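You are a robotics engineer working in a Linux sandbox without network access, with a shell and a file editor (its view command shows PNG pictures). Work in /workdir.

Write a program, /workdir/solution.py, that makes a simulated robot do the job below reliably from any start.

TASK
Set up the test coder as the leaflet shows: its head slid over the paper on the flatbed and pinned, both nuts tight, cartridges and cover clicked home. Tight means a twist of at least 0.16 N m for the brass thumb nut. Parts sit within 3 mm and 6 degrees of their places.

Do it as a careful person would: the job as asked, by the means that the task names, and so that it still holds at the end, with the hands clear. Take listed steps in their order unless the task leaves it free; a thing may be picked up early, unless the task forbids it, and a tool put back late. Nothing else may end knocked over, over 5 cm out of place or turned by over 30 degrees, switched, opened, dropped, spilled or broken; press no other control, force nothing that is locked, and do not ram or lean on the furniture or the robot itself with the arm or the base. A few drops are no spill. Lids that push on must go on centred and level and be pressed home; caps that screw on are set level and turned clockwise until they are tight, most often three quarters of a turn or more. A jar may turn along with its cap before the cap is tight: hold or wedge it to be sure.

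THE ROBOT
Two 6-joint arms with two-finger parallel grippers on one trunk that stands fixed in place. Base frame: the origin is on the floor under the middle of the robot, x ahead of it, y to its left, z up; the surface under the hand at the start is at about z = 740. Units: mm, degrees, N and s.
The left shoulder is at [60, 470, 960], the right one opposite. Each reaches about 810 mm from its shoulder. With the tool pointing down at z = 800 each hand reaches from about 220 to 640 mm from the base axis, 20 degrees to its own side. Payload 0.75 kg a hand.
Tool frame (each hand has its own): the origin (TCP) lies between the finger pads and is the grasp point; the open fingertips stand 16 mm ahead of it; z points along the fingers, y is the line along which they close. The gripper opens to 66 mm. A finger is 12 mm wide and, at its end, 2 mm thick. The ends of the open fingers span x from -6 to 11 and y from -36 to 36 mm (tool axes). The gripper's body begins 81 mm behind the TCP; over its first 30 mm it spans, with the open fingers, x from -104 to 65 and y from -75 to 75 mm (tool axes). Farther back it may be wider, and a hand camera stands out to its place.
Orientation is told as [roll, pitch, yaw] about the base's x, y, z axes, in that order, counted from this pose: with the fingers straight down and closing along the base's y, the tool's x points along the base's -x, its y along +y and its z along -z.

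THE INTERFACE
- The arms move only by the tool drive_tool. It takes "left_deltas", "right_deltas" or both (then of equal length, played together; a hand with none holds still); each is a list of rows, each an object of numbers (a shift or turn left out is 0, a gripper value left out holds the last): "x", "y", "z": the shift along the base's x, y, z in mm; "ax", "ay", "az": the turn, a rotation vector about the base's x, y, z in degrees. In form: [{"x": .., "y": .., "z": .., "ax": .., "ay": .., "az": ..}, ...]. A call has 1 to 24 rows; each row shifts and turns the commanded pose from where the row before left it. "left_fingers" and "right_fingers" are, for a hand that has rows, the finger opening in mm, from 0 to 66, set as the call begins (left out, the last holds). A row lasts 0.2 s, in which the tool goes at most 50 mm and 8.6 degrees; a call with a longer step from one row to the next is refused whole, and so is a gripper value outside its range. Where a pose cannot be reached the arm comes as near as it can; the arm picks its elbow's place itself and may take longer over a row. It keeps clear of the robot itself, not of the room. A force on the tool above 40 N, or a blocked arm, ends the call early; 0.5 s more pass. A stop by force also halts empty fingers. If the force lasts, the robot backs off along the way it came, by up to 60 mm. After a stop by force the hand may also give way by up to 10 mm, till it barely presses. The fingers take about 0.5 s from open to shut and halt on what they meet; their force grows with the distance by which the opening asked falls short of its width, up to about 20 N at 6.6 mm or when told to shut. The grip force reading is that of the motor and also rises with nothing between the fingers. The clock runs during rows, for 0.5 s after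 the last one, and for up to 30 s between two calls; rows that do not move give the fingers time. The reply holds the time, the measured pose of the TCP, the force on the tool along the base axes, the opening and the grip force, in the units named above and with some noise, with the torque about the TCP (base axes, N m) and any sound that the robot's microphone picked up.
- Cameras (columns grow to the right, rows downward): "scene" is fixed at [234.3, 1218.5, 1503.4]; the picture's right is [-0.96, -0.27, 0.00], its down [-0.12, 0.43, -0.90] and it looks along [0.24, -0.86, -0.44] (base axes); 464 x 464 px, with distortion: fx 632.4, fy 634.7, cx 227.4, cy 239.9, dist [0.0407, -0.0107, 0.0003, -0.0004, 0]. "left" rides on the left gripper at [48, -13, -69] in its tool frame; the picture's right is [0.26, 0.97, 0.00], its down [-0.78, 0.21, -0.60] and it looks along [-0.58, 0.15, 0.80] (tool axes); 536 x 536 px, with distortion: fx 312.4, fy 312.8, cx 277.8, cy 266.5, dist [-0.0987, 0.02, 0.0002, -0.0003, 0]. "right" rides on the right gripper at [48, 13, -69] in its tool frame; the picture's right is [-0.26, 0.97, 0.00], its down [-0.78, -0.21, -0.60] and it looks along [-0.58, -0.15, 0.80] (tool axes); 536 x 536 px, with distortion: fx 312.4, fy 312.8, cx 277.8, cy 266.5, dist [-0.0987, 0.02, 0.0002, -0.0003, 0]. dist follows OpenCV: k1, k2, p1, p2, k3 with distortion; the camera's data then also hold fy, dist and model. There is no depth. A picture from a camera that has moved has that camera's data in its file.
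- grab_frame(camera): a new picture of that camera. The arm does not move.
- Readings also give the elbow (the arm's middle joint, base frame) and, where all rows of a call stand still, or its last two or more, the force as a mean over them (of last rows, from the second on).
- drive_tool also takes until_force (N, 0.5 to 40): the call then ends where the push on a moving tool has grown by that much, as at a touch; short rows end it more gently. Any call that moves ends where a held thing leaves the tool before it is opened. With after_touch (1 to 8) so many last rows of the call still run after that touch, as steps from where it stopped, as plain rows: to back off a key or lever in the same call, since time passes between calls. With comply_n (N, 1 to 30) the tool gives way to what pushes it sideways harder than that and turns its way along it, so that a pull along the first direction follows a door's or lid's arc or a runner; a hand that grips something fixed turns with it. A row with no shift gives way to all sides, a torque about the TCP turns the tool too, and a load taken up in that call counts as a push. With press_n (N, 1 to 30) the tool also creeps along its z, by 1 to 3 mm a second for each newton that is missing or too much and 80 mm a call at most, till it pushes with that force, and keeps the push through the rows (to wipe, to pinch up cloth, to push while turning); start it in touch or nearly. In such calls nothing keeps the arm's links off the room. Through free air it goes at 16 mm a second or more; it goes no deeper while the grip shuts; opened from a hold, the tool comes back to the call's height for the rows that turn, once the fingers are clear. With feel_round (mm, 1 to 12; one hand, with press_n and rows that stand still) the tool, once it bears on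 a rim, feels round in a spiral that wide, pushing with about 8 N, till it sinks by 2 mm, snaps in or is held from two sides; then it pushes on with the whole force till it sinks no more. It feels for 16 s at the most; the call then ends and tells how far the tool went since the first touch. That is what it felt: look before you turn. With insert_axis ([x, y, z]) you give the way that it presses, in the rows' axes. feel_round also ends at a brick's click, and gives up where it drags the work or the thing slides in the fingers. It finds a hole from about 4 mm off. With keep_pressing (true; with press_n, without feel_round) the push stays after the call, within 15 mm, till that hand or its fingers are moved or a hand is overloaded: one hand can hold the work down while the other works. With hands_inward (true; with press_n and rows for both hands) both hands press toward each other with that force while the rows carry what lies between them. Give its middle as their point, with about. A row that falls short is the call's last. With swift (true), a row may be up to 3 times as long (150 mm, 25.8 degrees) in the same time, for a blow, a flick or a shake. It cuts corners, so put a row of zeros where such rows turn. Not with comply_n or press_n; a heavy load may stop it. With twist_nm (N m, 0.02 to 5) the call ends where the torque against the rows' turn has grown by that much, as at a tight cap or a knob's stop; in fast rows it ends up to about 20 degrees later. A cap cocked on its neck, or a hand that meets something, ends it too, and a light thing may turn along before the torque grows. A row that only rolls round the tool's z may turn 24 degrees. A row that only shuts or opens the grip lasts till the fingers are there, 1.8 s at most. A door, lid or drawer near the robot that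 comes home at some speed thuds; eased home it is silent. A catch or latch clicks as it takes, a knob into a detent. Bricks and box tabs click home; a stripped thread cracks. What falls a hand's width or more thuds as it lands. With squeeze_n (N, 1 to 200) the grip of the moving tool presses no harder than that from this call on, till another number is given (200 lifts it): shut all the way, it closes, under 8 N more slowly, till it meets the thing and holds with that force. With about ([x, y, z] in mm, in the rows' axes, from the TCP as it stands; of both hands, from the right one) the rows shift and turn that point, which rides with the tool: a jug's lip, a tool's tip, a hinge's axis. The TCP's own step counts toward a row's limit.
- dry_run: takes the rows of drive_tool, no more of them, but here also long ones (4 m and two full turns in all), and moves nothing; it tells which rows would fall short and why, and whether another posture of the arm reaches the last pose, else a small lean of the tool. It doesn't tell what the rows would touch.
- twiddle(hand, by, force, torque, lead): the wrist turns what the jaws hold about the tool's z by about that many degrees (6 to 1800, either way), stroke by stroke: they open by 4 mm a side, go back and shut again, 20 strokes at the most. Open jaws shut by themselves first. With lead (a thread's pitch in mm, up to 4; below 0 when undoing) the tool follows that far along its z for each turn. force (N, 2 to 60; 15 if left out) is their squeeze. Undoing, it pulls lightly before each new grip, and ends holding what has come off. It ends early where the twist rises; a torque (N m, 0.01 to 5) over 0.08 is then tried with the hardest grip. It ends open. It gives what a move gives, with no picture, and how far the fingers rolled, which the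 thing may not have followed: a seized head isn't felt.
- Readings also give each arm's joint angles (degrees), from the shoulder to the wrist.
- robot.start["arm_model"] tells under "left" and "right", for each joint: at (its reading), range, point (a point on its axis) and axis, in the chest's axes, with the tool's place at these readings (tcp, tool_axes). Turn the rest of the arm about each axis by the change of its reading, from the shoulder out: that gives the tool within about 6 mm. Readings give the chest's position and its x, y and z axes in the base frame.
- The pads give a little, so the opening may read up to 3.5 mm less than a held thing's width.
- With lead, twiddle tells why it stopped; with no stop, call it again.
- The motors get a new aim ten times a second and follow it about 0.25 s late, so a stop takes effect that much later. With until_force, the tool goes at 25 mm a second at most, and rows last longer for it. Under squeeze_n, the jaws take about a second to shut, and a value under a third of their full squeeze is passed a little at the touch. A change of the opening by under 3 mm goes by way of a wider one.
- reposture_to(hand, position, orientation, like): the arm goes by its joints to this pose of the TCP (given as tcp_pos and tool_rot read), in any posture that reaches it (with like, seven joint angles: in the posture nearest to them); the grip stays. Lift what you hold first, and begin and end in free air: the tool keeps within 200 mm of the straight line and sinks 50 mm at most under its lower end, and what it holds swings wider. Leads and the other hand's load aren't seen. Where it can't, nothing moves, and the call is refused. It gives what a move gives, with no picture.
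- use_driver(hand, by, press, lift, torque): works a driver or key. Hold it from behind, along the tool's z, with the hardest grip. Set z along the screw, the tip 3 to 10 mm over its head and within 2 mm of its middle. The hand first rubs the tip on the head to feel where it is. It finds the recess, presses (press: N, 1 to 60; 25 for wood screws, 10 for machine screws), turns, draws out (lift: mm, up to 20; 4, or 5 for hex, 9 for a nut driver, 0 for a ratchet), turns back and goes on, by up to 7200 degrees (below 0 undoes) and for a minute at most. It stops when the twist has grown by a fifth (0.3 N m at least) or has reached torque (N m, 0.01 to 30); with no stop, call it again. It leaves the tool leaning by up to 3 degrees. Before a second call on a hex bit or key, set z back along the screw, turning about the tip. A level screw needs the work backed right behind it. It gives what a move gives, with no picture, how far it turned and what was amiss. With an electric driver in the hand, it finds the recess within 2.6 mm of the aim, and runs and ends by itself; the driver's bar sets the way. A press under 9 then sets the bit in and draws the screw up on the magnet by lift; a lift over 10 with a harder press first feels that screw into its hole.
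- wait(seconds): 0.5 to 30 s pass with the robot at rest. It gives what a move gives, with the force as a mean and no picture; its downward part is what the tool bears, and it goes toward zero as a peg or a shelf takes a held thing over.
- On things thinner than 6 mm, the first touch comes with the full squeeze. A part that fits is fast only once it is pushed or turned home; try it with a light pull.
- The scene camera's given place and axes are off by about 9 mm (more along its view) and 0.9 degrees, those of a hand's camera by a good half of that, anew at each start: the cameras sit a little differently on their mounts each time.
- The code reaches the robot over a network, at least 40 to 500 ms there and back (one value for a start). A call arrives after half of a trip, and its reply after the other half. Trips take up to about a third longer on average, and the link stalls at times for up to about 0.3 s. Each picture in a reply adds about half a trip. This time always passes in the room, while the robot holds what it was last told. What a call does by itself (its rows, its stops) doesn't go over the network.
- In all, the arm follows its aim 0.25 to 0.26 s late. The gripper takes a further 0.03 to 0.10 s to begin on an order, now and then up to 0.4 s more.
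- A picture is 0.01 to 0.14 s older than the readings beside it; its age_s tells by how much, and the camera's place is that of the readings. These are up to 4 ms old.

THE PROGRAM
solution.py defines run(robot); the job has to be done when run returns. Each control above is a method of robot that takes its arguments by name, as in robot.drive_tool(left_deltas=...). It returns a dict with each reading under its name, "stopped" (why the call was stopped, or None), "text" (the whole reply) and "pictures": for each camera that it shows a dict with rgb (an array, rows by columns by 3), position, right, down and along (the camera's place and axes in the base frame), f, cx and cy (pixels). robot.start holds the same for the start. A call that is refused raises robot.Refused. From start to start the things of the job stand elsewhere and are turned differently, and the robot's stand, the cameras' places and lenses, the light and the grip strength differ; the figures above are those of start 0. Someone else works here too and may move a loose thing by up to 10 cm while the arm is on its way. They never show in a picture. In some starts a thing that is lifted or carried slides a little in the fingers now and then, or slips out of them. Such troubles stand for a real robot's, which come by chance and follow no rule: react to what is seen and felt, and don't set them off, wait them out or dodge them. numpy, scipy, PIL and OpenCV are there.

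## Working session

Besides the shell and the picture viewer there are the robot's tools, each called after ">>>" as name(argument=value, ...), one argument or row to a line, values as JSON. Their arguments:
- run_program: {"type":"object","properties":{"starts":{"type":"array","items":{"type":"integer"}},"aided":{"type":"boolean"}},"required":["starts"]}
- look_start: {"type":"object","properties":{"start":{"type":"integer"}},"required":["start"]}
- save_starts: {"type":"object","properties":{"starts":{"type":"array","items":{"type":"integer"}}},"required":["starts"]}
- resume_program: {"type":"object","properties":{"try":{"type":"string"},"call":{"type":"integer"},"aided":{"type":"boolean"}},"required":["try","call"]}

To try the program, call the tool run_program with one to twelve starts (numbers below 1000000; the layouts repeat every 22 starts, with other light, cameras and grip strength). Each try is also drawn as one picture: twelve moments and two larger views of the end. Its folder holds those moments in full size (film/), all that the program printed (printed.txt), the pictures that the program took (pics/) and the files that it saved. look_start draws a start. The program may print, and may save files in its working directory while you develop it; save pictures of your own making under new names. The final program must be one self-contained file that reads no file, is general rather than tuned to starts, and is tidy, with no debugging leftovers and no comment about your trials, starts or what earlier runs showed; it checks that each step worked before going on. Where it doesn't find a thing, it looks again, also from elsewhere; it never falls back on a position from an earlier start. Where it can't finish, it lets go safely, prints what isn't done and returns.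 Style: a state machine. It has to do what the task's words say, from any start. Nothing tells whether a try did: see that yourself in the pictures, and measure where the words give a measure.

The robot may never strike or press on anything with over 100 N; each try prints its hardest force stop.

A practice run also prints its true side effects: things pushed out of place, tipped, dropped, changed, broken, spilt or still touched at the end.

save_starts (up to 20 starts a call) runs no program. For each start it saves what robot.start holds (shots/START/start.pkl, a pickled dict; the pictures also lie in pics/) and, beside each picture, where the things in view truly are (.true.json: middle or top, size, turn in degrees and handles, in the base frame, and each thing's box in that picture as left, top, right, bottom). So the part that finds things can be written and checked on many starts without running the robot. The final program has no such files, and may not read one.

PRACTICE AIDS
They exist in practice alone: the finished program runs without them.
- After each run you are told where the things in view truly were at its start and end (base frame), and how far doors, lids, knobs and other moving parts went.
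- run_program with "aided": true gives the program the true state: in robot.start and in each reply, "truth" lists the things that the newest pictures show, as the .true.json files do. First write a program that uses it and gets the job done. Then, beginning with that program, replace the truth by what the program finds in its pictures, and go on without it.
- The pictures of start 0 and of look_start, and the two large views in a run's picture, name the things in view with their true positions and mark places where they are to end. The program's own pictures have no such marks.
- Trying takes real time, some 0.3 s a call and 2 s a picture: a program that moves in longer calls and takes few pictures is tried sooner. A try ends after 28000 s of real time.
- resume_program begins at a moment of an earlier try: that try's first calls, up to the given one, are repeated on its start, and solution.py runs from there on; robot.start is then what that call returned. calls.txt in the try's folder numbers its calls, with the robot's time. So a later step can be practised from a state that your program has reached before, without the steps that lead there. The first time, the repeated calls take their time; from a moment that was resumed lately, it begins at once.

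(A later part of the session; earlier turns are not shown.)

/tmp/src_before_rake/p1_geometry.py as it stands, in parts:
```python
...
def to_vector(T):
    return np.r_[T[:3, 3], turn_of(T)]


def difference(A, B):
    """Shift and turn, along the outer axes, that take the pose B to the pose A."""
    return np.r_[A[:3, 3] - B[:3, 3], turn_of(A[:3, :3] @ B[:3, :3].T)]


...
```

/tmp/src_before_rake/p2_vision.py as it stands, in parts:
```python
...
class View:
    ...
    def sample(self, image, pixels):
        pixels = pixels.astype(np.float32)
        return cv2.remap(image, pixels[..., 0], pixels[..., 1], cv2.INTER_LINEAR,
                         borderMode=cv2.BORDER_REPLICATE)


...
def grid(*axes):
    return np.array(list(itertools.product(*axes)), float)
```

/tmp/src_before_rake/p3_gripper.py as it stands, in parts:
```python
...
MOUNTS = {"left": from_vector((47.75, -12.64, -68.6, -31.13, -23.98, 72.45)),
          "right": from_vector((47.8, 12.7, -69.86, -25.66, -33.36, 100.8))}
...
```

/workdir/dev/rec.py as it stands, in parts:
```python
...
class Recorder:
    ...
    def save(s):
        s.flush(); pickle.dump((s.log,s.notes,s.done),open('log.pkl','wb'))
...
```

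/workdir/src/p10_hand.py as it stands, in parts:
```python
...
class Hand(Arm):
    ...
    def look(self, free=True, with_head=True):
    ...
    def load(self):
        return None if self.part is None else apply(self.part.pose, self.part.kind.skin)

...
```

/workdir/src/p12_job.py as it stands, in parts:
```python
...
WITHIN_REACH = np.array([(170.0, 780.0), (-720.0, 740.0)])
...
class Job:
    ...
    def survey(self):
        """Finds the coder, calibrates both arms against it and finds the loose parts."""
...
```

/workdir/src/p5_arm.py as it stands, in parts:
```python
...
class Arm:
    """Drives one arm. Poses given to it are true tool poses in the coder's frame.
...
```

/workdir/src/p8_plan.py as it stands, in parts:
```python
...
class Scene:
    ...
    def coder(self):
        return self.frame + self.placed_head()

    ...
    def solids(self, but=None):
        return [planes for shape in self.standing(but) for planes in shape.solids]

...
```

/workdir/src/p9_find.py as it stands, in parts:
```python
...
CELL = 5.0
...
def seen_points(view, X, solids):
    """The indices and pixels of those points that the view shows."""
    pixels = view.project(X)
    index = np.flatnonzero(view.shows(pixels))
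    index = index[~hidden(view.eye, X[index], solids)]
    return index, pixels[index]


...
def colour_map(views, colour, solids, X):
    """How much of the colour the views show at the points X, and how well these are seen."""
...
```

>>> run_program(
  starts=[1000,1001,1002,1003,1004,1005,1006,1007,1008,1009,1010,1011],
)

```text
start 1000: the program ran to its end; ended at 1225 s after 533 calls; force stops 0; side effects: none; picture: runs/031_start1000/film.png
truly, at the start (base frame, mm): paper guide middle [395.0, -260.0, 748.0], turned 88.0 degrees; paper guide middle [427.0, -346.0, 748.0], turned 14.0 degrees; hold-down roller middle [512.0, -300.0, 760.0], turned -90.0 degrees; lock pin middle [389.0, -205.0, 750.0], turned 31.0 degrees; photo eye middle [321.0, -180.0, 764.0], turned -104.0 degrees; brass thumb nut middle [678.0, -201.0, 748.0], turned -180.0 degrees; brass thumb nut middle [307.0, -228.0, 748.0], turned 142.0 degrees; print cartridge middle [692.0, 175.0, 770.0], turned 150.0 degrees; print cartridge middle [299.0, 97.0, 770.0], turned 4.0 degrees; print cartridge middle [437.0, 243.0, 770.0], turned -3.0 degrees; head cover middle [617.0, 363.0, 765.0], turned 32.0 degrees; coder head middle [524.0, 97.0, 807.0], slid to 0.0 (shut 0.0, open 215.0)
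truly, at the end (base frame, mm): paper guide middle [411.0, -111.0, 770.0], turned 90.0 degrees; paper guide middle [411.0, 12.0, 770.0], turned -90.0 degrees; hold-down roller middle [354.0, -50.0, 773.0], turned 90.0 degrees; lock pin middle [564.0, -51.0, 858.0], turned 157.0 degrees; photo eye middle [484.0, 7.0, 806.0], turned -88.0 degrees; brass thumb nut middle [395.0, -111.0, 786.0], turned -23.0 degrees; brass thumb nut middle [395.0, 11.0, 786.0], turned -75.0 degrees; head cover middle [484.0, -50.0, 833.0], turned 90.0 degrees
truly, parts that move: coder head slides from 0 (shut) to 215 (open) mm: 0 at the start, 0 to 145.5 on the way, 145.1 at the end
The coder is set up.

start 1001: the program ran to its end; ended at 1325 s after 520 calls; force stops 0; side effects: none; picture: runs/031_start1001/film.png
truly, at the start (base frame, mm): paper guide middle [436.0, -385.0, 748.0], turned -177.0 degrees; paper guide middle [365.0, -199.0, 748.0], turned 122.0 degrees; hold-down roller middle [462.0, -250.0, 760.0], turned -90.0 degrees; lock pin middle [282.0, -260.0, 750.0], turned -37.0 degrees; photo eye middle [387.0, -268.0, 764.0], turned -1.0 degrees; brass thumb nut middle [255.0, -124.0, 748.0], turned -53.0 degrees; brass thumb nut middle [678.0, -320.0, 748.0], turned -139.0 degrees; print cartridge middle [297.0, 336.0, 770.0], turned 137.0 degrees; print cartridge middle [329.0, 268.0, 770.0], turned -21.0 degrees; print cartridge middle [412.0, 287.0, 770.0], turned 156.0 degrees; head cover middle [545.0, 406.0, 765.0], turned 159.0 degrees; coder head middle [474.0, 147.0, 807.0], slid to 0.0 (shut 0.0, open 215.0)
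truly, at the end (base frame, mm): paper guide middle [361.0, -61.0, 770.0], turned 90.0 degrees; paper guide middle [361.0, 61.0, 770.0], turned -90.0 degrees; hold-down roller middle [304.0, 0.0, 773.0], turned 90.0 degrees; lock pin middle [514.0, -1.0, 858.0], turned 117.0 degrees; photo eye middle [434.0, 57.0, 806.0], turned -104.0 degrees; brass thumb nut middle [345.0, 61.0, 786.0], turned -62.0 degrees; brass thumb nut middle [345.0, -61.0, 786.0], turned 25.0 degrees; head cover middle [434.0, 0.0, 833.0], turned 90.0 degrees
truly, parts that move: coder head slides from 0 (shut) to 215 (open) mm: 0 at the start, 0 to 145.8 on the way, 145.2 at the end
The coder is set up.

start 1002: the program ran to its end; ended at 1107 s after 556 calls; force stops 0; side effects: none; picture: runs/031_start1002/film.png
truly, at the start (base frame, mm): paper guide middle [615.0, -204.0, 748.0], turned -166.0 degrees; hold-down roller middle [462.0, -250.0, 760.0], turned -90.0 degrees; lock pin middle [346.0, -189.0, 750.0], turned 170.0 degrees; photo eye middle [328.0, -365.0, 764.0], turned -149.0 degrees; brass thumb nut middle [393.0, -243.0, 748.0], turned -15.0 degrees; brass thumb nut middle [379.0, -330.0, 748.0], turned -105.0 degrees; print cartridge middle [443.0, 314.0, 770.0], turned 179.0 degrees; print cartridge middle [375.0, 411.0, 770.0], turned 115.0 degrees; print cartridge middle [244.0, 1.0, 770.0], turned 0.0 degrees; head cover middle [529.0, 381.0, 765.0], turned -122.0 degrees; coder head middle [474.0, 147.0, 807.0], slid to 0.0 (shut 0.0, open 215.0)
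truly, at the end (base frame, mm): paper guide middle [362.0, -61.0, 770.0], turned 90.0 degrees; paper guide middle [360.0, 61.0, 770.0], turned 90.0 degrees; hold-down roller middle [303.0, 0.0, 773.0], turned -90.0 degrees; lock pin middle [513.0, 0.0, 858.0], turned 92.0 degrees; photo eye middle [434.0, 56.0, 806.0], turned 77.0 degrees; brass thumb nut middle [345.0, -61.0, 786.0], turned -66.0 degrees; brass thumb nut middle [345.0, 61.0, 786.0], turned -105.0 degrees; head cover middle [434.0, 0.0, 833.0], turned 90.0 degrees
truly, parts that move: coder head slides from 0 (shut) to 215 (open) mm: 0 at the start, 0 to 145.5 on the way, 145.1 at the end
The coder is set up.

start 1003: the program ran to its end; ended at 389 s after 138 calls; force stops 0; side effects: none; picture: runs/031_start1003/film.png
truly, at the start (base frame, mm): paper guide middle [399.0, -467.0, 748.0], turned 9.0 degrees; paper guide middle [548.0, -594.0, 748.0], turned -80.0 degrees; hold-down roller middle [512.0, -400.0, 760.0], turned -90.0 degrees; lock pin middle [514.0, -296.0, 750.0], turned 96.0 degrees; photo eye middle [347.0, -323.0, 764.0], turned 179.0 degrees; brass thumb nut middle [375.0, -405.0, 748.0], turned -75.0 degrees; brass thumb nut middle [636.0, -363.0, 748.0], turned 72.0 degrees; print cartridge middle [474.0, 107.0, 770.0], turned -131.0 degrees; print cartridge middle [312.0, 77.0, 770.0], turned 174.0 degrees; print cartridge middle [352.0, 309.0, 770.0], turned 7.0 degrees; head cover middle [599.0, 190.0, 765.0], turned 70.0 degrees; coder head middle [524.0, -3.0, 807.0], slid to 0.0 (shut 0.0, open 215.0)
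truly, at the end (base frame, mm): paper guide middle [399.0, -467.0, 748.0], turned 9.0 degrees; paper guide middle [548.0, -594.0, 748.0], turned -80.0 degrees; hold-down roller middle [512.0, -400.0, 760.0], turned -90.0 degrees; lock pin middle [514.0, -296.0, 750.0], turned 96.0 degrees; photo eye middle [347.0, -323.0, 764.0], turned 179.0 degrees; brass thumb nut middle [375.0, -405.0, 748.0], turned -75.0 degrees; brass thumb nut middle [636.0, -363.0, 748.0], turned 72.0 degrees; print cartridge middle [474.0, 107.0, 770.0], turned -131.0 degrees; print cartridge middle [312.0, 77.0, 770.0], turned 174.0 degrees; print cartridge middle [352.0, 309.0, 770.0], turned 7.0 degrees; head cover middle [599.0, 190.0, 765.0], turned 70.0 degrees
truly, parts that move: coder head slides from 0 (shut) to 215 (open) mm: 0 at the start, 0 to 0 on the way, 0 at the end
Giving up: the left paper guide is not to be found
Not done: left paper guide, right paper guide, left thumb nut, right thumb nut, roller, lock pin, black cartridge, blue cartridge, red cartridge, cover, photo eye, head over the paper

start 1004: the program ran to its end; ended at 1446 s after 636 calls; force stops 0; side effects: none; picture: runs/031_start1004/film.png
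truly, at the start (base frame, mm): paper guide middle [647.0, -210.0, 748.0], turned 4.0 degrees; paper guide middle [377.0, -408.0, 748.0], turned -66.0 degrees; hold-down roller middle [462.0, -350.0, 760.0], turned -90.0 degrees; lock pin middle [599.0, -88.0, 750.0], turned 64.0 degrees; photo eye middle [275.0, -236.0, 764.0], turned -32.0 degrees; brass thumb nut middle [295.0, -321.0, 748.0], turned -102.0 degrees; print cartridge middle [398.0, 169.0, 770.0], turned 123.0 degrees; print cartridge middle [319.0, 367.0, 770.0], turned -61.0 degrees; print cartridge middle [499.0, 179.0, 770.0], turned 26.0 degrees; head cover middle [356.0, 269.0, 765.0], turned -153.0 degrees; coder head middle [474.0, 47.0, 807.0], slid to 0.0 (shut 0.0, open 215.0)
truly, at the end (base frame, mm): paper guide middle [361.0, -161.0, 770.0], turned -91.0 degrees; paper guide middle [361.0, -39.0, 770.0], turned -89.0 degrees; hold-down roller middle [302.0, -100.0, 773.0], turned -90.0 degrees; lock pin middle [514.0, -100.0, 858.0], turned 69.0 degrees; brass thumb nut middle [345.0, -39.0, 786.0], turned 8.0 degrees; brass thumb nut middle [345.0, -161.0, 786.0], turned -102.0 degrees; print cartridge middle [434.0, -76.0, 804.0], turned -90.0 degrees; print cartridge middle [434.0, -100.0, 804.0], turned -90.0 degrees; print cartridge middle [434.0, -124.0, 804.0], turned 90.0 degrees; head cover middle [434.0, -100.0, 833.0], turned 90.0 degrees
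truly, parts that move: coder head slides from 0 (shut) to 215 (open) mm: 0 at the start, 0 to 145.5 on the way, 145 at the end
The coder is set up.

start 1005: the program ran to its end; ended at 1166 s after 530 calls; force stops 0; side effects: none; picture: runs/031_start1005/film.png
truly, at the start (base frame, mm): paper guide middle [365.0, -205.0, 748.0], turned 95.0 degrees; hold-down roller middle [462.0, -250.0, 760.0], turned -90.0 degrees; lock pin middle [602.0, -350.0, 750.0], turned -40.0 degrees; photo eye middle [352.0, -277.0, 764.0], turned 160.0 degrees; brass thumb nut middle [641.0, -289.0, 748.0], turned -14.0 degrees; print cartridge middle [285.0, 437.0, 770.0], turned -40.0 degrees; print cartridge middle [421.0, 469.0, 770.0], turned 83.0 degrees; print cartridge middle [605.0, 42.0, 770.0], turned -165.0 degrees; head cover middle [399.0, 390.0, 765.0], turned -142.0 degrees; coder head middle [474.0, 147.0, 807.0], slid to 0.0 (shut 0.0, open 215.0)
truly, at the end (base frame, mm): paper guide middle [361.0, 61.0, 770.0], turned -90.0 degrees; paper guide middle [361.0, -61.0, 770.0], turned 90.0 degrees; hold-down roller middle [302.0, -1.0, 773.0], turned -90.0 degrees; photo eye middle [434.0, 57.0, 806.0], turned 83.0 degrees; brass thumb nut middle [345.0, 61.0, 786.0], turned 122.0 degrees; brass thumb nut middle [345.0, -61.0, 786.0], turned -139.0 degrees; head cover middle [434.0, 0.0, 833.0], turned 90.0 degrees; leaflet middle [666.0, 392.0, 873.0], turned -85.0 degrees
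truly, parts that move: coder head slides from 0 (shut) to 215 (open) mm: 0 at the start, 0 to 145.6 on the way, 144.8 at the end
The coder is set up.

start 1006: the program ran to its end; ended at 1126 s after 511 calls; force stops 0; side effects: none; picture: runs/031_start1006/film.png
truly, at the start (base frame, mm): paper guide middle [248.0, 212.0, 748.0], turned -2.0 degrees; paper guide middle [648.0, 81.0, 748.0], turned 24.0 degrees; hold-down roller middle [462.0, -50.0, 760.0], turned -90.0 degrees; lock pin middle [372.0, -144.0, 750.0], turned 133.0 degrees; photo eye middle [288.0, -92.0, 764.0], turned 80.0 degrees; brass thumb nut middle [350.0, -54.0, 748.0], turned 154.0 degrees; brass thumb nut middle [536.0, -215.0, 748.0], turned 109.0 degrees; print cartridge middle [437.0, 644.0, 770.0], turned -12.0 degrees; print cartridge middle [281.0, 442.0, 770.0], turned 130.0 degrees; print cartridge middle [373.0, 561.0, 770.0], turned -60.0 degrees; head cover middle [654.0, 223.0, 765.0], turned -95.0 degrees; coder head middle [474.0, 347.0, 807.0], slid to 0.0 (shut 0.0, open 215.0)
truly, at the end (base frame, mm): paper guide middle [361.0, 262.0, 770.0], turned -90.0 degrees; paper guide middle [360.0, 140.0, 770.0], turned 91.0 degrees; hold-down roller middle [303.0, 199.0, 773.0], turned 90.0 degrees; lock pin middle [514.0, 200.0, 858.0], turned -8.0 degrees; photo eye middle [434.0, 257.0, 806.0], turned 17.0 degrees; brass thumb nut middle [345.0, 261.0, 786.0], turned 144.0 degrees; brass thumb nut middle [345.0, 139.0, 786.0], turned 155.0 degrees; head cover middle [434.0, 200.0, 833.0], turned 90.0 degrees; coder head middle [474.0, 202.0, 807.0], slid to 145.0 (shut 0.0, open 215.0)
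truly, parts that move: coder head slides from 0 (shut) to 215 (open) mm: 0 at the start, 0 to 145.4 on the way, 145 at the end
The coder is set up.

start 1007: the program ran to its end; ended at 1078 s after 505 calls; force stops 0; side effects: none; picture: runs/031_start1007/film.png
truly, at the start (base frame, mm): paper guide middle [270.0, -344.0, 748.0], turned -13.0 degrees; paper guide middle [449.0, -397.0, 748.0], turned -134.0 degrees; hold-down roller middle [462.0, -250.0, 760.0], turned -90.0 degrees; lock pin middle [407.0, -156.0, 750.0], turned -19.0 degrees; photo eye middle [580.0, -233.0, 764.0], turned -27.0 degrees; brass thumb nut middle [310.0, -276.0, 748.0], turned 35.0 degrees; brass thumb nut middle [283.0, -198.0, 748.0], turned -27.0 degrees; print cartridge middle [576.0, 96.0, 770.0], turned -170.0 degrees; print cartridge middle [388.0, 372.0, 770.0], turned 107.0 degrees; print cartridge middle [456.0, 405.0, 770.0], turned 10.0 degrees; head cover middle [306.0, 385.0, 765.0], turned 125.0 degrees; coder head middle [474.0, 147.0, 807.0], slid to 0.0 (shut 0.0, open 215.0)
truly, at the end (base frame, mm): paper guide middle [361.0, -60.0, 770.0], turned -90.0 degrees; paper guide middle [361.0, 61.0, 770.0], turned 89.0 degrees; hold-down roller middle [303.0, 0.0, 773.0], turned 90.0 degrees; brass thumb nut middle [345.0, 61.0, 786.0], turned -156.0 degrees; brass thumb nut middle [345.0, -61.0, 786.0], turned 99.0 degrees; head cover middle [434.0, 0.0, 833.0], turned 90.0 degrees
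truly, parts that move: coder head slides from 0 (shut) to 215 (open) mm: 0 at the start, 0 to 145.7 on the way, 145.1 at the end
The coder is set up.

start 1008: the program ran to its end; ended at 1291 s after 535 calls; force stops 0; side effects: none; picture: runs/031_start1008/film.png
truly, at the start (base frame, mm): paper guide middle [396.0, -293.0, 748.0], turned 86.0 degrees; paper guide middle [412.0, -177.0, 748.0], turned -107.0 degrees; hold-down roller middle [512.0, -150.0, 760.0], turned -90.0 degrees; lock pin middle [668.0, 297.0, 750.0], turned -37.0 degrees; photo eye middle [477.0, -293.0, 764.0], turned -30.0 degrees; brass thumb nut middle [304.0, 119.0, 748.0], turned 156.0 degrees; brass thumb nut middle [363.0, -80.0, 748.0], turned 126.0 degrees; print cartridge middle [518.0, 409.0, 770.0], turned 167.0 degrees; print cartridge middle [413.0, 556.0, 770.0], turned -179.0 degrees; print cartridge middle [638.0, 360.0, 770.0], turned -170.0 degrees; head cover middle [423.0, 469.0, 765.0], turned -88.0 degrees; coder head middle [524.0, 247.0, 807.0], slid to 0.0 (shut 0.0, open 215.0)
truly, at the end (base frame, mm): paper guide middle [412.0, 161.0, 770.0], turned -90.0 degrees; paper guide middle [410.0, 40.0, 770.0], turned -90.0 degrees; hold-down roller middle [353.0, 101.0, 773.0], turned -90.0 degrees; lock pin middle [565.0, 100.0, 858.0], turned 14.0 degrees; photo eye middle [484.0, 157.0, 806.0], turned -33.0 degrees; brass thumb nut middle [395.0, 161.0, 786.0], turned 79.0 degrees; brass thumb nut middle [395.0, 39.0, 786.0], turned 0.0 degrees; head cover middle [484.0, 100.0, 833.0], turned 90.0 degrees
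truly, parts that move: coder head slides from 0 (shut) to 215 (open) mm: 0 at the start, 0 to 145.4 on the way, 145 at the end
The coder is set up.

start 1009: the program ran to its end; ended at 1013 s after 484 calls; force stops 0; side effects: none; picture: runs/031_start1009/film.png
truly, at the start (base frame, mm): paper guide middle [323.0, -184.0, 748.0], turned -160.0 degrees; paper guide middle [381.0, -263.0, 748.0], turned -25.0 degrees; hold-down roller middle [462.0, -250.0, 760.0], turned -90.0 degrees; lock pin middle [460.0, -380.0, 750.0], turned -56.0 degrees; photo eye middle [297.0, -312.0, 764.0], turned 82.0 degrees; brass thumb nut middle [282.0, -263.0, 748.0], turned -98.0 degrees; brass thumb nut middle [611.0, -238.0, 748.0], turned -30.0 degrees; print cartridge middle [395.0, 454.0, 770.0], turned 26.0 degrees; print cartridge middle [287.0, 531.0, 770.0], turned -112.0 degrees; head cover middle [378.0, 366.0, 765.0], turned -106.0 degrees; coder head middle [474.0, 147.0, 807.0], slid to 0.0 (shut 0.0, open 215.0)
truly, at the end (base frame, mm): paper guide middle [361.0, -60.0, 770.0], turned -90.0 degrees; paper guide middle [361.0, 60.0, 770.0], turned 91.0 degrees; hold-down roller middle [302.0, 0.0, 773.0], turned -90.0 degrees; photo eye middle [434.0, 57.0, 806.0], turned 7.0 degrees; brass thumb nut middle [345.0, 61.0, 786.0], turned -2.0 degrees; brass thumb nut middle [345.0, -61.0, 786.0], turned 110.0 degrees; head cover middle [434.0, 0.0, 833.0], turned 90.0 degrees
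truly, parts that move: coder head slides from 0 (shut) to 215 (open) mm: 0 at the start, 0 to 146.5 on the way, 145 at the end
The coder is set up.

start 1010: the program ran to its end; ended at 1019 s after 484 calls; force stops 0; side effects: none; picture: runs/031_start1010/film.png
truly, at the start (base frame, mm): paper guide middle [478.0, -145.0, 748.0], turned -84.0 degrees; paper guide middle [342.0, -317.0, 748.0], turned -85.0 degrees; hold-down roller middle [462.0, -250.0, 760.0], turned -90.0 degrees; lock pin middle [582.0, -129.0, 750.0], turned -13.0 degrees; photo eye middle [369.0, -188.0, 764.0], turned -49.0 degrees; brass thumb nut middle [581.0, -209.0, 748.0], turned 178.0 degrees; brass thumb nut middle [322.0, -190.0, 748.0], turned 174.0 degrees; print cartridge middle [353.0, 325.0, 770.0], turned 33.0 degrees; print cartridge middle [473.0, 292.0, 770.0], turned -66.0 degrees; print cartridge middle [416.0, 253.0, 770.0], turned -19.0 degrees; head cover middle [388.0, 449.0, 765.0], turned 128.0 degrees; coder head middle [474.0, 147.0, 807.0], slid to 0.0 (shut 0.0, open 215.0)
truly, at the end (base frame, mm): paper guide middle [360.0, -61.0, 770.0], turned -90.0 degrees; paper guide middle [361.0, 62.0, 770.0], turned 90.0 degrees; hold-down roller middle [302.0, 1.0, 773.0], turned -90.0 degrees; photo eye middle [434.0, 57.0, 806.0], turned 148.0 degrees; brass thumb nut middle [345.0, 61.0, 786.0], turned 107.0 degrees; brass thumb nut middle [345.0, -61.0, 786.0], turned 32.0 degrees; head cover middle [434.0, 0.0, 833.0], turned 90.0 degrees
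truly, parts that move: coder head slides from 0 (shut) to 215 (open) mm: 0 at the start, 0 to 145.5 on the way, 145 at the end
The coder is set up.

start 1011: the program ran to its end; ended at 1098 s after 515 calls; force stops 0; side effects: none; picture: runs/031_start1011/film.png
truly, at the start (base frame, mm): paper guide middle [305.0, -290.0, 748.0], turned 173.0 degrees; paper guide middle [676.0, -227.0, 748.0], turned 115.0 degrees; hold-down roller middle [462.0, -350.0, 760.0], turned -90.0 degrees; photo eye middle [312.0, -360.0, 764.0], turned 27.0 degrees; brass thumb nut middle [383.0, -400.0, 748.0], turned -108.0 degrees; brass thumb nut middle [393.0, -286.0, 748.0], turned -116.0 degrees; print cartridge middle [337.0, 189.0, 770.0], turned 126.0 degrees; print cartridge middle [287.0, 257.0, 770.0], turned -104.0 degrees; print cartridge middle [451.0, 321.0, 770.0], turned -31.0 degrees; head cover middle [486.0, 223.0, 765.0], turned 64.0 degrees; coder head middle [474.0, 47.0, 807.0], slid to 0.0 (shut 0.0, open 215.0)
truly, at the end (base frame, mm): paper guide middle [361.0, -162.0, 770.0], turned 90.0 degrees; hold-down roller middle [304.0, -99.0, 773.0], turned 90.0 degrees; photo eye middle [434.0, -43.0, 806.0], turned 120.0 degrees; brass thumb nut middle [345.0, -161.0, 786.0], turned 44.0 degrees; print cartridge middle [434.0, -76.0, 804.0], turned -90.0 degrees; print cartridge middle [434.0, -100.0, 804.0], turned -90.0 degrees; print cartridge middle [434.0, -124.0, 804.0], turned 90.0 degrees; head cover middle [434.0, -100.0, 833.0], turned 90.0 degrees
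truly, parts that move: coder head slides from 0 (shut) to 215 (open) mm: 0 at the start, 0 to 146.3 on the way, 145.1 at the end
The coder is set up.
```

View /workdir/runs/031_start1003/film.png

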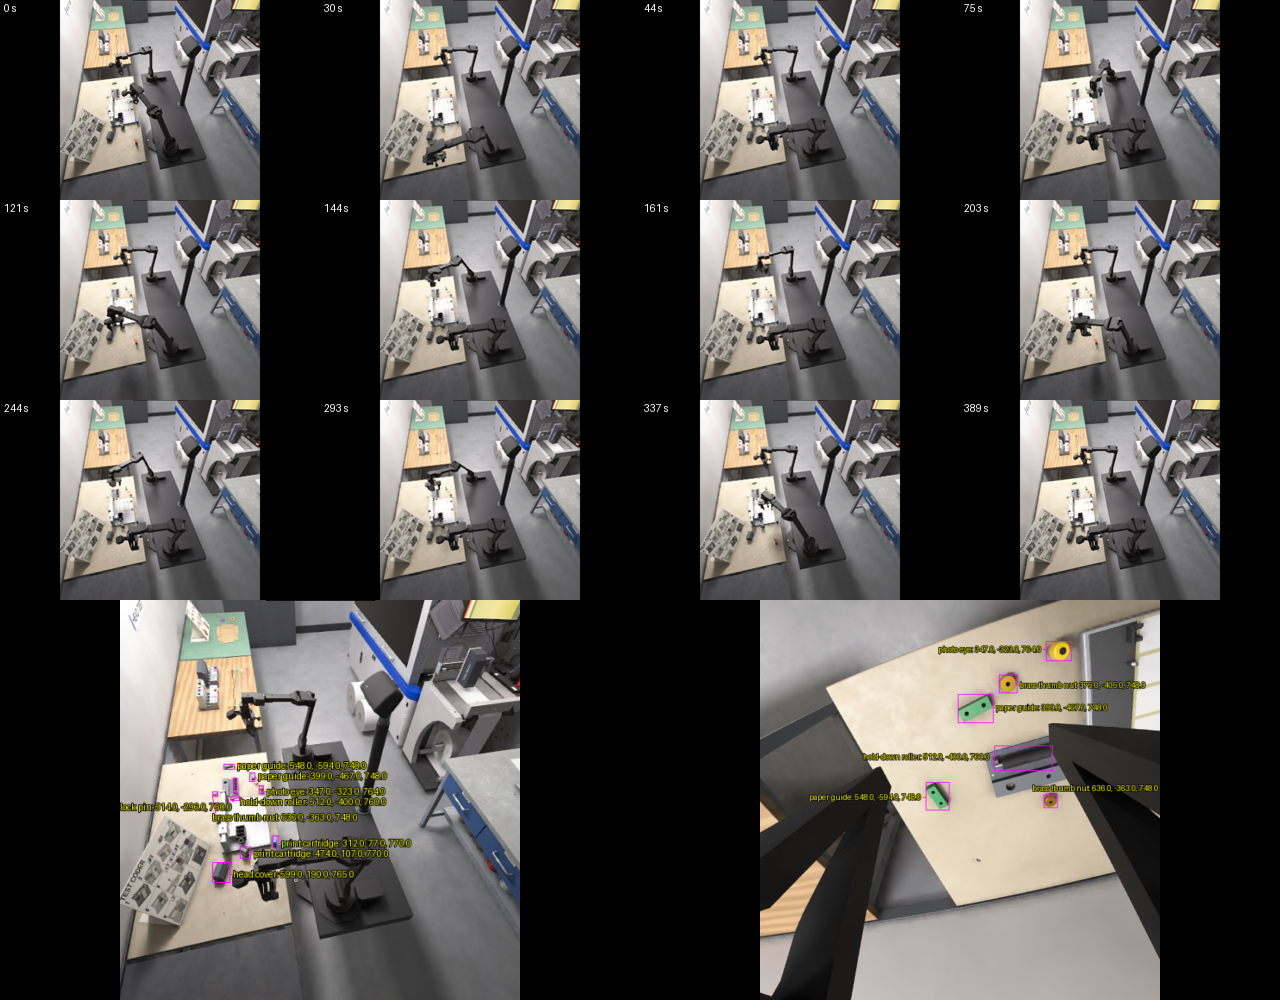

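```bash
cd /workdir && ls runs/031_start1003 && ls runs/031_start1003/pics | head -80 | tr '\n' ' ' && head -40 runs/031_start1003/calls.txt | cut -c1-160; cat dev/rec.py; cat src/p6_sight.py
```

```text
calls.txt
film
film.png
pics
printed.txt
solution.py
000_left.json 000_left.png 000_right.json 000_right.png 000_scene.json 000_scene.png 004_left.json 004_left.png 007_left.json 007_left.png 009_left.json 009_left.png 012_left.json 012_left.png 014_left.json 014_left.png 017_left.json 017_left.png 019_left.json 019_left.png 023_right.json 023_right.png 026_right.json 026_right.png 028_right.json 028_right.png 031_right.json 031_right.png 033_right.json 033_right.png 036_right.json 036_right.png 038_right.json 038_right.png 042_left.json 042_left.png 044_left.json 044_left.png 047_left.json 047_left.png 049_left.json 049_left.png 052_left.json 052_left.png 054_left.json 054_left.png 058_right.json 058_right.png 061_right.json 061_right.png 063_right.json 063_right.png 066_right.json 066_right.png 068_right.json 068_right.png 071_right.json 071_right.png 075_left.json 075_left.png 077_left.json 077_left.png 080_left.json 080_left.png 082_left.json 082_left.png 084_left.json 084_left.png 087_left.json 087_left.png 090_right.json 090_right.png 092_right.json 092_right.png 095_right.json 095_right.png 097_right.json 097_right.png 099_right.json 099_right.png 1 10.8 s drive_tool
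2 12.3 s drive_tool
3 12.3 s grab_frame
4 17.6 s drive_tool
5 17.7 s grab_frame
6 21.6 s drive_tool
7 21.7 s grab_frame
8 29.6 s drive_tool
9 29.7 s grab_frame
10 32.0 s drive_tool
11 32.0 s grab_frame
12 35.9 s drive_tool
13 36.0 s grab_frame
14 37.5 s drive_tool
15 37.6 s grab_frame
16 43.8 s drive_tool
17 46.5 s drive_tool
18 46.6 s grab_frame
19 58.9 s drive_tool
20 59.0 s grab_frame
21 62.8 s drive_tool
22 62.9 s grab_frame
23 66.9 s drive_tool
24 67.0 s grab_frame
25 70.8 s drive_tool
26 70.9 s grab_frame
27 75.3 s drive_tool
28 75.4 s grab_frame
29 76.8 s drive_tool
30 77.0 s grab_frame
31 110.8 s drive_tool
32 113.6 s drive_tool
33 113.7 s grab_frame
34 116.3 s drive_tool
35 116.4 s grab_frame
36 120.7 s drive_tool
37 120.8 s grab_frame
38 123.8 s drive_tool
39 123.9 s grab_frame
40 128.1 s drive_tool
from p12_job import *  # local
# ---- development wrapper (not part of the final program) ----
import pickle, time, traceback
np.set_printoptions(precision=1,suppress=True,linewidth=200)
class Recorder:
    def __init__(s,robot):
        s._r=robot; s.start=robot.start; s.Refused=robot.Refused; s.log=[('start',{},s._strip(robot.start),0)]; s.notes=[]; s.t0=time.time(); s.views=[]; s.last=robot.start
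    def _strip(s,r):
        r=dict(r); r['pictures']={c:{k:v for k,v in p.items() if k!='rgb'} for c,p in r.get('pictures',{}).items()}; return r
    def __getattr__(s,name):
        def call(**k):
            r=getattr(s._r,name)(**k); s.log.append((name,k,s._strip(r),time.time()-s.t0)); s.last=r
            odd=[l for l in r.get('text','').split('\n') if not l.startswith(('left','right','chest','time_s','stops so far'))] if name=='drive_tool' else None
            if odd: say('    REPLY',odd)
            return r
        return call
    def flush(s,keep=0):
        while len(s.views)>keep:
            c,h,v,m,q,x=s.views.pop(0)
            s.done.append(dict(call=c,hand=h,pose=v.pose,opening=v.opening,mount=m,q=q,table_tone=v.table_tone,**{a:getattr(v,a,None) for a in('share','expected','held_fit','target')},**x))
    done=[]
    def save(s):
        s.flush(); pickle.dump((s.log,s.notes,s.done),open('log.pkl','wb'))
REC=None
def say(*a):
    with open('say.txt','a') as f: print('[%d]'%(len(REC.log)-1),*a,file=f)
_view_of=Hand.view_of
def view_of(s,picture):
    v=_view_of(s,picture)
    p=s.part; REC.flush(24)
    REC.views.append((len(REC.log)-1 if picture is not REC.start['pictures'].get(s.name) else 0,s.name,v,s.calibration.mount,s.q,dict(head_y=s.scene.head_y,held=None if p is None else (p.kind.name,p.pose),parts=[(x.kind.name,x.pose,x.seat is not None) for x in s.scene.parts if x.holder is None],leaflet=s.scene.leaflet)))
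    return v
Hand.view_of=view_of
def main(robot): Job(robot).run()
def run(robot):
    global REC
    REC=Recorder(robot)
    try: main(REC)
    except Exception: traceback.print_exc(file=__import__('sys').stdout); say('CRASH',traceback.format_exc())
    finally: REC.save(); print('calls',len(REC.log),'pics',len(REC.done),'real',round(time.time()-REC.t0),'cpu',round(time.process_time()))
from p5_arm import *  # local
# ---------------------------------------------------------------------------------------------
# Finding the coder and the leaflet.
# ---------------------------------------------------------------------------------------------

TABLE_HEIGHT = 740.0


def grow(mask, pixels):
    return cv2.dilate(mask.astype(np.uint8), np.ones((2 * pixels + 1,) * 2, np.uint8)) > 0


def on_table(x, y, heading, z=0.0):
    return pose((x, y, z), turn((0, 0, heading)))


def placed(points, placings):
    """The points for each placing, a row of x, y and heading."""
    return points @ np.swapaxes(about(2, placings[:, 2]), 1, 2) + np.c_[placings[:, :2], 0 * placings[:, 2]][:, None]


def flatbed_guesses(view, count=5):
    """Likely poses of the coder in the robot's base frame: white paper on a grey bed on a warm table."""
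    along = np.linspace(-95, 75, 7)
    round_bed = np.r_[grid(along, (-150, 250), [0]), grid([-135], np.linspace(-100, 200, 8), [0])]
    groups = ((grid(along, (-32, 0, 32), [BED]), (0.7, 0)), (grid(along, (-105, -72, 72, 105), [BED]), (-0.7, -0.5)),
              (grid(along[:4], (140, 175, 205), [BED]), (-0.3, -0.5)), (round_bed, (0.2, 1)))
    tones = cv2.GaussianBlur(np.log(view.tones), (0, 0), 2)
    traits = np.dstack([tones.mean(2) / 0.3, (tones[:, :, 0] - tones[:, :, 2]) / 0.07])
    traits = np.clip(traits - np.percentile(traits[~view.blind], (25, 75), 0).mean(0), -1, 1) * ~view.blind[:, :, None]
    traits = cv2.copyMakeBorder(cv2.GaussianBlur(traits, (0, 0), 3)[1:-1, 1:-1], 1, 1, 1, 1, cv2.BORDER_CONSTANT)
    placings = grid(np.arange(250, 700, 14), np.arange(-450, 450, 12), np.arange(-30, 31, 7.5))
    merit = sum(view.sample(traits, view.project(placed(points + TABLE_HEIGHT * EZ, placings))).mean(1) @ signs
                for points, signs in groups)
    chosen = []
    for k in np.argsort(-merit)[:800]:
        if len(chosen) < count and all(np.linalg.norm((placings[k] - other) * (1, 1, 3)) > 40 for other in chosen):
            chosen.append(placings[k])
    return [on_table(*placing, TABLE_HEIGHT) for placing in chosen]


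def fit_coder(view, coder, guess, others=(), search=False):
    """The pose at which the view shows the coder, given how far off the view's own pose may be."""
    frame = pose(view.eye)
    if not search:
        return fit_shape([view], coder, guess, (8, 8, 8, 2, 2, 2), (8, 5, 3, 2), frame, others)
    trace = Trace(view, coder.at(guess), others)
    if len(trace.index) < 100:
        return Fit(guess, np.eye(6), 0.0, 0.0)
    angles = np.arange(-6, 6.1, 0.6)
    moves, _ = best_moves(trace, frame, grid([0], [0], [0], angles, angles, angles), 4, reach=50)
    fits = [fit_shape([view], coder, frame @ from_vector(move) @ inverse(frame) @ guess, (40, 40, 25, 5, 5, 5),
                      (14, 12, 9, 6, 4, 3, 2), frame, others, guess) for move in moves]
    return max(fits, key=lambda fit: fit.share)


# How dark the leaflet's print is, in squares of 30 mm.
LEAFLET_PRINT = np.array([[int(c) for c in row] for row in (
    "22133200000000", "13111120012211", "46534322322532", "11211211210011", "11110012211001",
    "24411003732561", "01112223333431", "11101441014320", "23414784029860", "34411341127650")], float).ravel()
LEAFLET_SLOPE = np.array([0.5, 0, 0.866])
LEAFLET = Shape().hull([(x, y, z) for y in (-212, 212) for x, z in ((-2, 0), (151, 267), (195, 0), (160, 267))])


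def find_leaflet(views, coder):
    """The leaflet's pose, from how well its print matches the views, and that match (up to 1)."""
    squares = grid(np.arange(285, 14, -30), np.arange(195, -196, -30))
    points = np.outer(squares[:, 0], LEAFLET_SLOPE) + np.outer(squares[:, 1], EY)
    images = []
    for view in views:
        free = np.pad(~(view.blind | grow(view.outline_mask(coder), 2))[1:-1, 1:-1], 1).astype(np.float32)
        grey = cv2.GaussianBlur(np.log(view.tones).mean(2) * free, (0, 0), 6)
        images.append(np.dstack([grey / np.maximum(cv2.GaussianBlur(free, (0, 0), 6), 1e-3), free]))

    def best_of(placings):
        merit, seen = np.zeros(len(placings)), np.zeros(len(placings))
        for view, image in zip(views, images):
            samples = view.sample(image, view.project(placed(points, placings)))
            w = samples[..., 1] > 0.9
            n = w.sum(1) + 1e-6
            a, b = (w * (v - ((w * v).sum(1) / n)[:, None]) for v in (-samples[..., 0], LEAFLET_PRINT))
            merit += n * (a * b).sum(1) / np.sqrt(((a * a).sum(1) + 0.002 * n) * (b * b).sum(1) + 1e-9)
            seen += n
        k = np.argmax(merit / np.sqrt(seen))
        return placings[k], merit[k] / max(seen[k], 40)

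    rough, _ = best_of(grid(np.arange(140, 440, 14), np.arange(-300, 560, 12), np.arange(-30, 31, 7.5)))
    fine, match = best_of(rough + grid(np.arange(-15, 16, 3), np.arange(-12, 13, 3), np.arange(-7.5, 8, 1.5)))
    return on_table(*fine), match
```

```bash
cd /workdir && cat runs/031_start1003/pics/004_left.json | head -c 900; echo; cat > tools/t_survey.py <<'E'
import sys,glob,json,builtins,os
sys.path.insert(0,'/workdir/src')
builtins.say=lambda *a: print(*a)
from p12_job import *
import time; builtins.time=time
np.set_printoptions(precision=1,suppress=True,linewidth=200)
from PIL import Image
run='/workdir/runs/'+sys.argv[1]
def pic(f):
    d=json.load(open(f[:-4]+'.json')); d['rgb']=np.array(Image.open(f).convert('RGB')); return d
files=sorted(glob.glob(run+'/pics/*.png'))
class R:
    Refused=KeyError
    start={'pictures':{c:pic(run+'/pics/000_%s.png'%c) for c in('left','right')}}
for n in('left','right'):
    R.start.update({n+'_tool_rot':[0,0,0],n+'_joint angles':[0,0,0,90,0,90,0],n+'_tcp_pos':[350,0,1000],n+'_contact_force':[0,0,0],n+'_moment':[0,0,0],n+'_gripper_width':66})
queue={n:[f for f in files if f.endswith(n+'.png') and '000_' not in f] for n in('left','right')}
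def grab(camera):
    f=queue[camera].pop(0); print('pic',os.path.basename(f)); return {'pictures':{camera:pic(f)}}
R.grab_frame=staticmethod(grab)
def travel(s,goal,opening=None): s.opening=opening or s.opening
Hand.travel=travel
def set_fingers(s,o): s.opening=o
Arm.set_fingers=set_fingers
def look_round(s,*a):
    while True: s.opening=66; yield s.look()
Hand.look_round=look_round
job=Job(R)
import p12_job
fp=p12_job.find_parts
def keep(views,*a,**k):
    job.views=views; return fp(views,*a,**k)
p12_job.find_parts=keep
job.survey()
for h in job.hands: print(h.name,'tone',np.exp(h.table_tone),'mount',difference(h.calibration.mount,MOUNTS[h.name]),'base',to_vector(h.calibration.base))
if len(sys.argv)>2: exec(open(sys.argv[2]).read())
E
cd tools && timeout 400 python3 t_survey.py 031_start1003 2>&1 | cut -c1-420
```

```text
{"position": [231.7, 17.2, 1104.8], "right": [-0.2559, 0.9667, 0.0058], "down": [0.7779, 0.2024, 0.5949], "along": [0.5738, 0.1567, -0.8039], "f": 312.4, "cx": 277.8, "cy": 266.5, "fy": 312.8, "dist": [-0.0987, 0.02, 0.0002, -0.0003, 0], "model": "radial", "age_s": 0.102}
pic 004_left.png
pic 007_left.png
pic 009_left.png
pic 012_left.png
pic 014_left.png
pic 017_left.png
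pic 019_left.png
pic 023_right.png
pic 026_right.png
pic 028_right.png
pic 031_right.png
pic 033_right.png
pic 036_right.png
pic 038_right.png
left tone [217.4 205.8 186.4] mount [ 0.5 -7.  -6.4 -0.3 -0.3 -0.2] base [-450.6  152.3 -740.     0.1    0.1   -0.6]
right tone [235.  216.9 195.4] mount [-5.5 -0.8  3.8 -0.3 -0.3  0.1] base [-443.2  150.1 -738.6    0.1    0.2   -0.4]
```

```bash
cd /workdir && grep -n "def say\|^say" src/*.py; cd tools && python3 - <<'E'
s=open('t_survey.py').read()
s=s.replace("from PIL import Image\n","from PIL import Image\nfor m in list(sys.modules.values()):\n    if getattr(m,'__name__','')[:1]=='p' and hasattr(m,'say'): m.say=builtins.say\n")
open('t_survey.py','w').write(s)
E
timeout 400 python3 t_survey.py 031_start1003 2>&1 | cut -c1-620
```

```text
src/p1_geometry.py:15:say = lambda *a: None  # local
pic 004_left.png
   orient 0.86 752 [-0.2 -0.3  0.   0.  -0.   0. ]
pic 007_left.png
   orient 0.78 1218 [ 1.  -0.4  0.6 -0.   0.1  0.1]
pic 009_left.png
   orient 0.76 916 [-0.3  0.6 -0.1  0.  -0.1  0. ]
pic 012_left.png
   orient 0.75 621 [-0.6  0.1 -0.1  0.  -0.  -0. ]
pic 014_left.png
   orient 0.74 674 [-0.5 -0.3 -0.3 -0.   0.  -0. ]
pic 017_left.png
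   orient 0.77 1056 [-0.  -0.3  0.1 -0.  -0.   0. ]
pic 019_left.png
   orient 0.79 578 [-0.   0.1  0.2 -0.  -0.   0. ]
pic 023_right.png
pic 026_right.png
   orient 0.88 1272 [ 5.2  3.5 -1.9  0.8 -0.5 -0. ]
pic 028_right.png
   orient 0.84 1131 [ 0.2 -0.3  0.2 -0.  -0.   0. ]
pic 031_right.png
   orient 0.88 1143 [-0.4 -0.  -0.4 -0.1  0.  -0.1]
pic 033_right.png
   orient 0.88 886 [ 0.   0.9  0.2  0.1 -0.  -0. ]
pic 036_right.png
   orient 0.91 733 [-1.4 -0.   0.2  0.   0.   0. ]
pic 038_right.png
   orient 0.91 778 [-0.1 -0.   0.1 -0.  -0.   0. ]
table [-164.5  325.5 -246.8  648.2] leaflet [274. 360.   0.   0.   0. -18.] [('roller', array([  61.5, -250.2,   20. ])), ('thumb nut', array([ 186. , -213.7,    8.6])), ('photo eye', array([-102.3, -173.8,   24.6])), ('thumb nut', array([ -74.4, -254.9,    8.7])), ('lock pin', array([  65.2, -144.4,    9.9])), ('red cartridge', array([-97.8, 460.2,  29.9])), ('blue cartridge', array([-138. ,  227.7,   29.9])), ('cover', array([149.4, 340.8,  25.1]))]
left tone [217.4 205.8 186.4] mount [ 0.5 -7.  -6.4 -0.3 -0.3 -0.2] base [-450.6  152.3 -740.     0.1    0.1   -0.6]
right tone [235.  216.9 195.4] mount [-5.5 -0.8  3.8 -0.3 -0.3  0.1] base [-443.2  150.1 -738.6    0.1    0.2   -0.4]
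```

```bash
cd /workdir/tools && cat > x_bare.py <<'E'
scene=job.scene; views=job.views
area=WITHIN_REACH+job.hands[0].calibration.base[:2,3:]
xs,ys=(np.arange(l,h,CELL) for l,h in area)
X=grid(xs,ys,[1]); sol=scene.coder().solids+scene.solids()
ims=[]
for vs in (views,views[:8],views[8:]):
    bare,c=colour_map(vs,'table',sol,X)
    im=np.dstack([bare*255,bare*255,bare*255]).reshape(len(xs),-1,3); im[(c==0).reshape(len(xs),-1)]=(0,0,120)
    ims.append(im)
for vs in (views[:8],views[8:]):
    tot=np.zeros((len(X),3)); n=np.zeros(len(X))
    for v in vs:
        i,p=seen_points(v,X,sol); tot[i]+=v.sample(v.tones,p[None])[0]-25; n[i]+=1
    ims.append((tot/np.maximum(n,1)[:,None]).reshape(len(xs),-1,3))
Image.fromarray(cv2.resize(np.vstack(ims).astype(np.uint8),None,fx=2,fy=2,interpolation=cv2.INTER_NEAREST)).save('/workdir/view/a.png')
E
timeout 400 python3 t_survey.py 031_start1003 x_bare.py 2>&1 | tail -1 | cut -c1-200
```

```text
right tone [235.  216.9 195.4] mount [-5.5 -0.8  3.8 -0.3 -0.3  0.1] base [-443.2  150.1 -738.6    0.1    0.2   -0.4]
```

View /workdir/view/a.png

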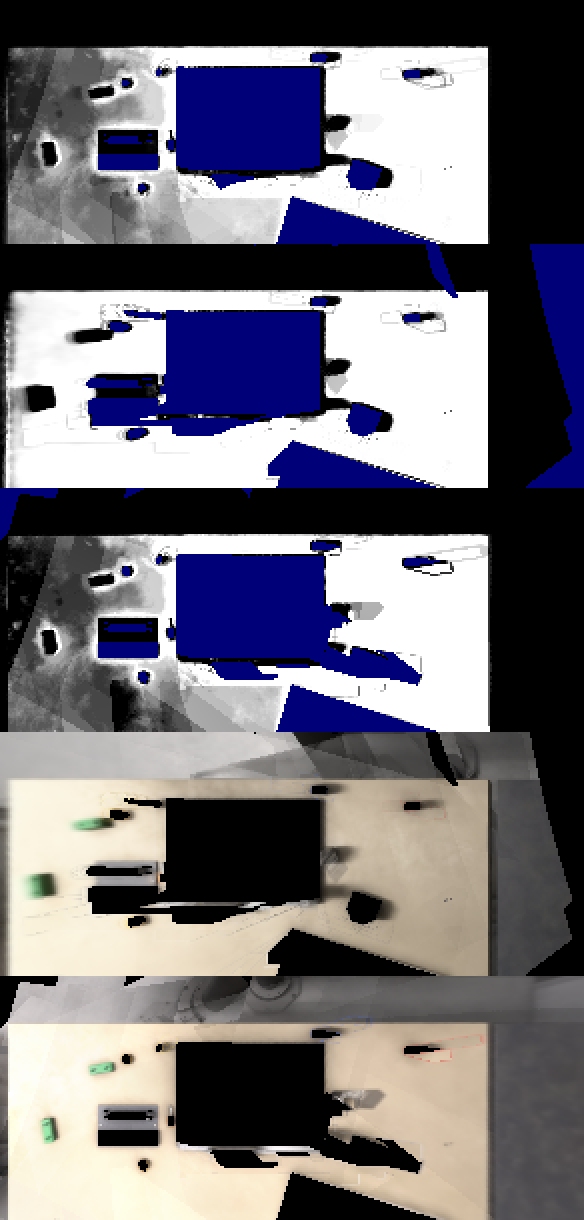

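```bash
cd /workdir && grep -H "^\[[0-9]*\] table" runs/02[5-9]_*/say.txt runs/030_*/say.txt | sed 's/ leaflet.*//; s/runs\///; s/\/say.txt:\[[0-9]*\] table//' | tr -d '[]' | awk '{split($1,a,"start"); printf "%d %s %s %s %s %s\n", a[2]%22,$1,$2,$3,$4,$5}' | sort -n | awk '{printf "%s:%s(%d %d %d %d) ", $1,"",$3,$4,$5,$6} END{print ""}' | fold -w 220; cd tools; cat > x_px.py <<'E'
scene=job.scene; views=job.views
for P in ((0,-480),(150,-350),(0,-300),(-120,-200),(250,0),(0,450),(150,550)):
    X=np.array([[*P,0.]])
    for v in views[8:]:
        i,p=seen_points(v,X,scene.coder().solids+scene.solids())
        if len(i):
            t=v.sample(v.tones,p[None])[0][0]; d=np.log(t)-v.table_tone
            print(P,t-25,'a %.3f b %.3f lum %.2f'%(d[0]-d[1],d[1]-d[2],d.mean()))
E
timeout 400 python3 t_survey.py 031_start1003 x_px.py 2>&1 | grep lum | awk 'NR%2==0'
```

```text
0:(-164 325 -546 648) 0:(-164 325 -551 648) 1:(-161 338 -546 648) 1:(-163 336 -548 651) 2:(-163 367 -548 647) 2:(-163 366 -548 646) 2:(-164 365 -548 646) 3:(-165 374 -495 649) 3:(-163 376 -495 649) 3:(-162 372 -496 648) 
3:(-165 374 -493 646) 3:(-161 373 -493 647) 3:(-165 374 -493 646) 4:(-164 325 -547 647) 4:(-165 325 -547 647) 4:(-164 325 -546 648) 4:(-164 325 -547 647) 4:(-164 325 -546 648) 4:(-161 323 -547 647) 4:(-164 325 -547 647) 
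4:(-163 326 -548 646) 4:(-165 324 -546 648) 4:(-164 325 -547 647) 5:(-164 365 -550 649) 6:(-164 375 -544 650) 6:(-160 374 -546 648) 6:(-164 375 -548 646) 7:(-161 368 -546 648) 7:(-161 368 -546 648) 7:(-164 370 -549 645) 
7:(-163 371 -548 646) 7:(-160 369 -549 645) 7:(-161 368 -545 649) 7:(-161 368 -550 649) 7:(-161 368 -550 649) 7:(-163 371 -548 646) 7:(-160 369 -549 645) 7:(-161 368 -550 649) 7:(-165 369 -545 649) 7:(-165 369 -545 649) 
7:(-165 369 -550 649) 7:(-164 370 -547 647) 7:(-163 371 -548 646) 8:(-165 374 -545 649) 8:(-161 373 -548 646) 9:(-161 373 -549 645) 10:(-161 328 -549 646) 13:(-163 326 -546 648) 13:(-168 326 -548 647) 14:(-163 381 -549 6
45) 14:(-164 380 -549 650) 15:(-163 372 -548 646) 15:(-165 374 -550 649) 16:(-163 366 -548 531) 16:(-163 366 -548 531) 16:(-162 363 -550 534) 17:(-165 369 -546 648) 18:(-165 330 -554 620) 18:(-162 327 -552 622) 18:(-165 
329 -553 622) 
(0, -480) [254.7 254.7 251. ] a -0.080 b -0.091 lum 0.26
(0, -480) [254.9 254.3 228. ] a -0.078 b -0.005 lum 0.23
(150, -350) [250.4 230.4 204.1] a -0.004 b 0.004 lum 0.16
(150, -350) [255.  249.6 221.2] a -0.061 b 0.005 lum 0.21
(0, -300) [254.5 254.8 235. ] a -0.081 b -0.031 lum 0.24
(0, -300) [249.3 228.9 203.5] a -0.003 b 0.001 lum 0.16
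(0, -300) [254.9 248.6 220.3] a -0.057 b 0.005 lum 0.21
(-120, -200) [248.9 226.1 199.7] a 0.007 b 0.007 lum 0.15
(-120, -200) [253.8 237.6 209.4] a -0.020 b 0.009 lum 0.18
(250, 0) [254.8 254.6 223.2] a -0.080 b 0.015 lum 0.22
(250, 0) [254.9 242.2 212. ] a -0.034 b 0.016 lum 0.19
(250, 0) [255.  234.8 205.2] a -0.005 b 0.016 lum 0.17
(0, 450) [212.8 191.9 168.1] a 0.012 b 0.012 lum -0.00
(150, 550) [222.8 201.5 176.4] a 0.010 b 0.013 lum 0.04
```

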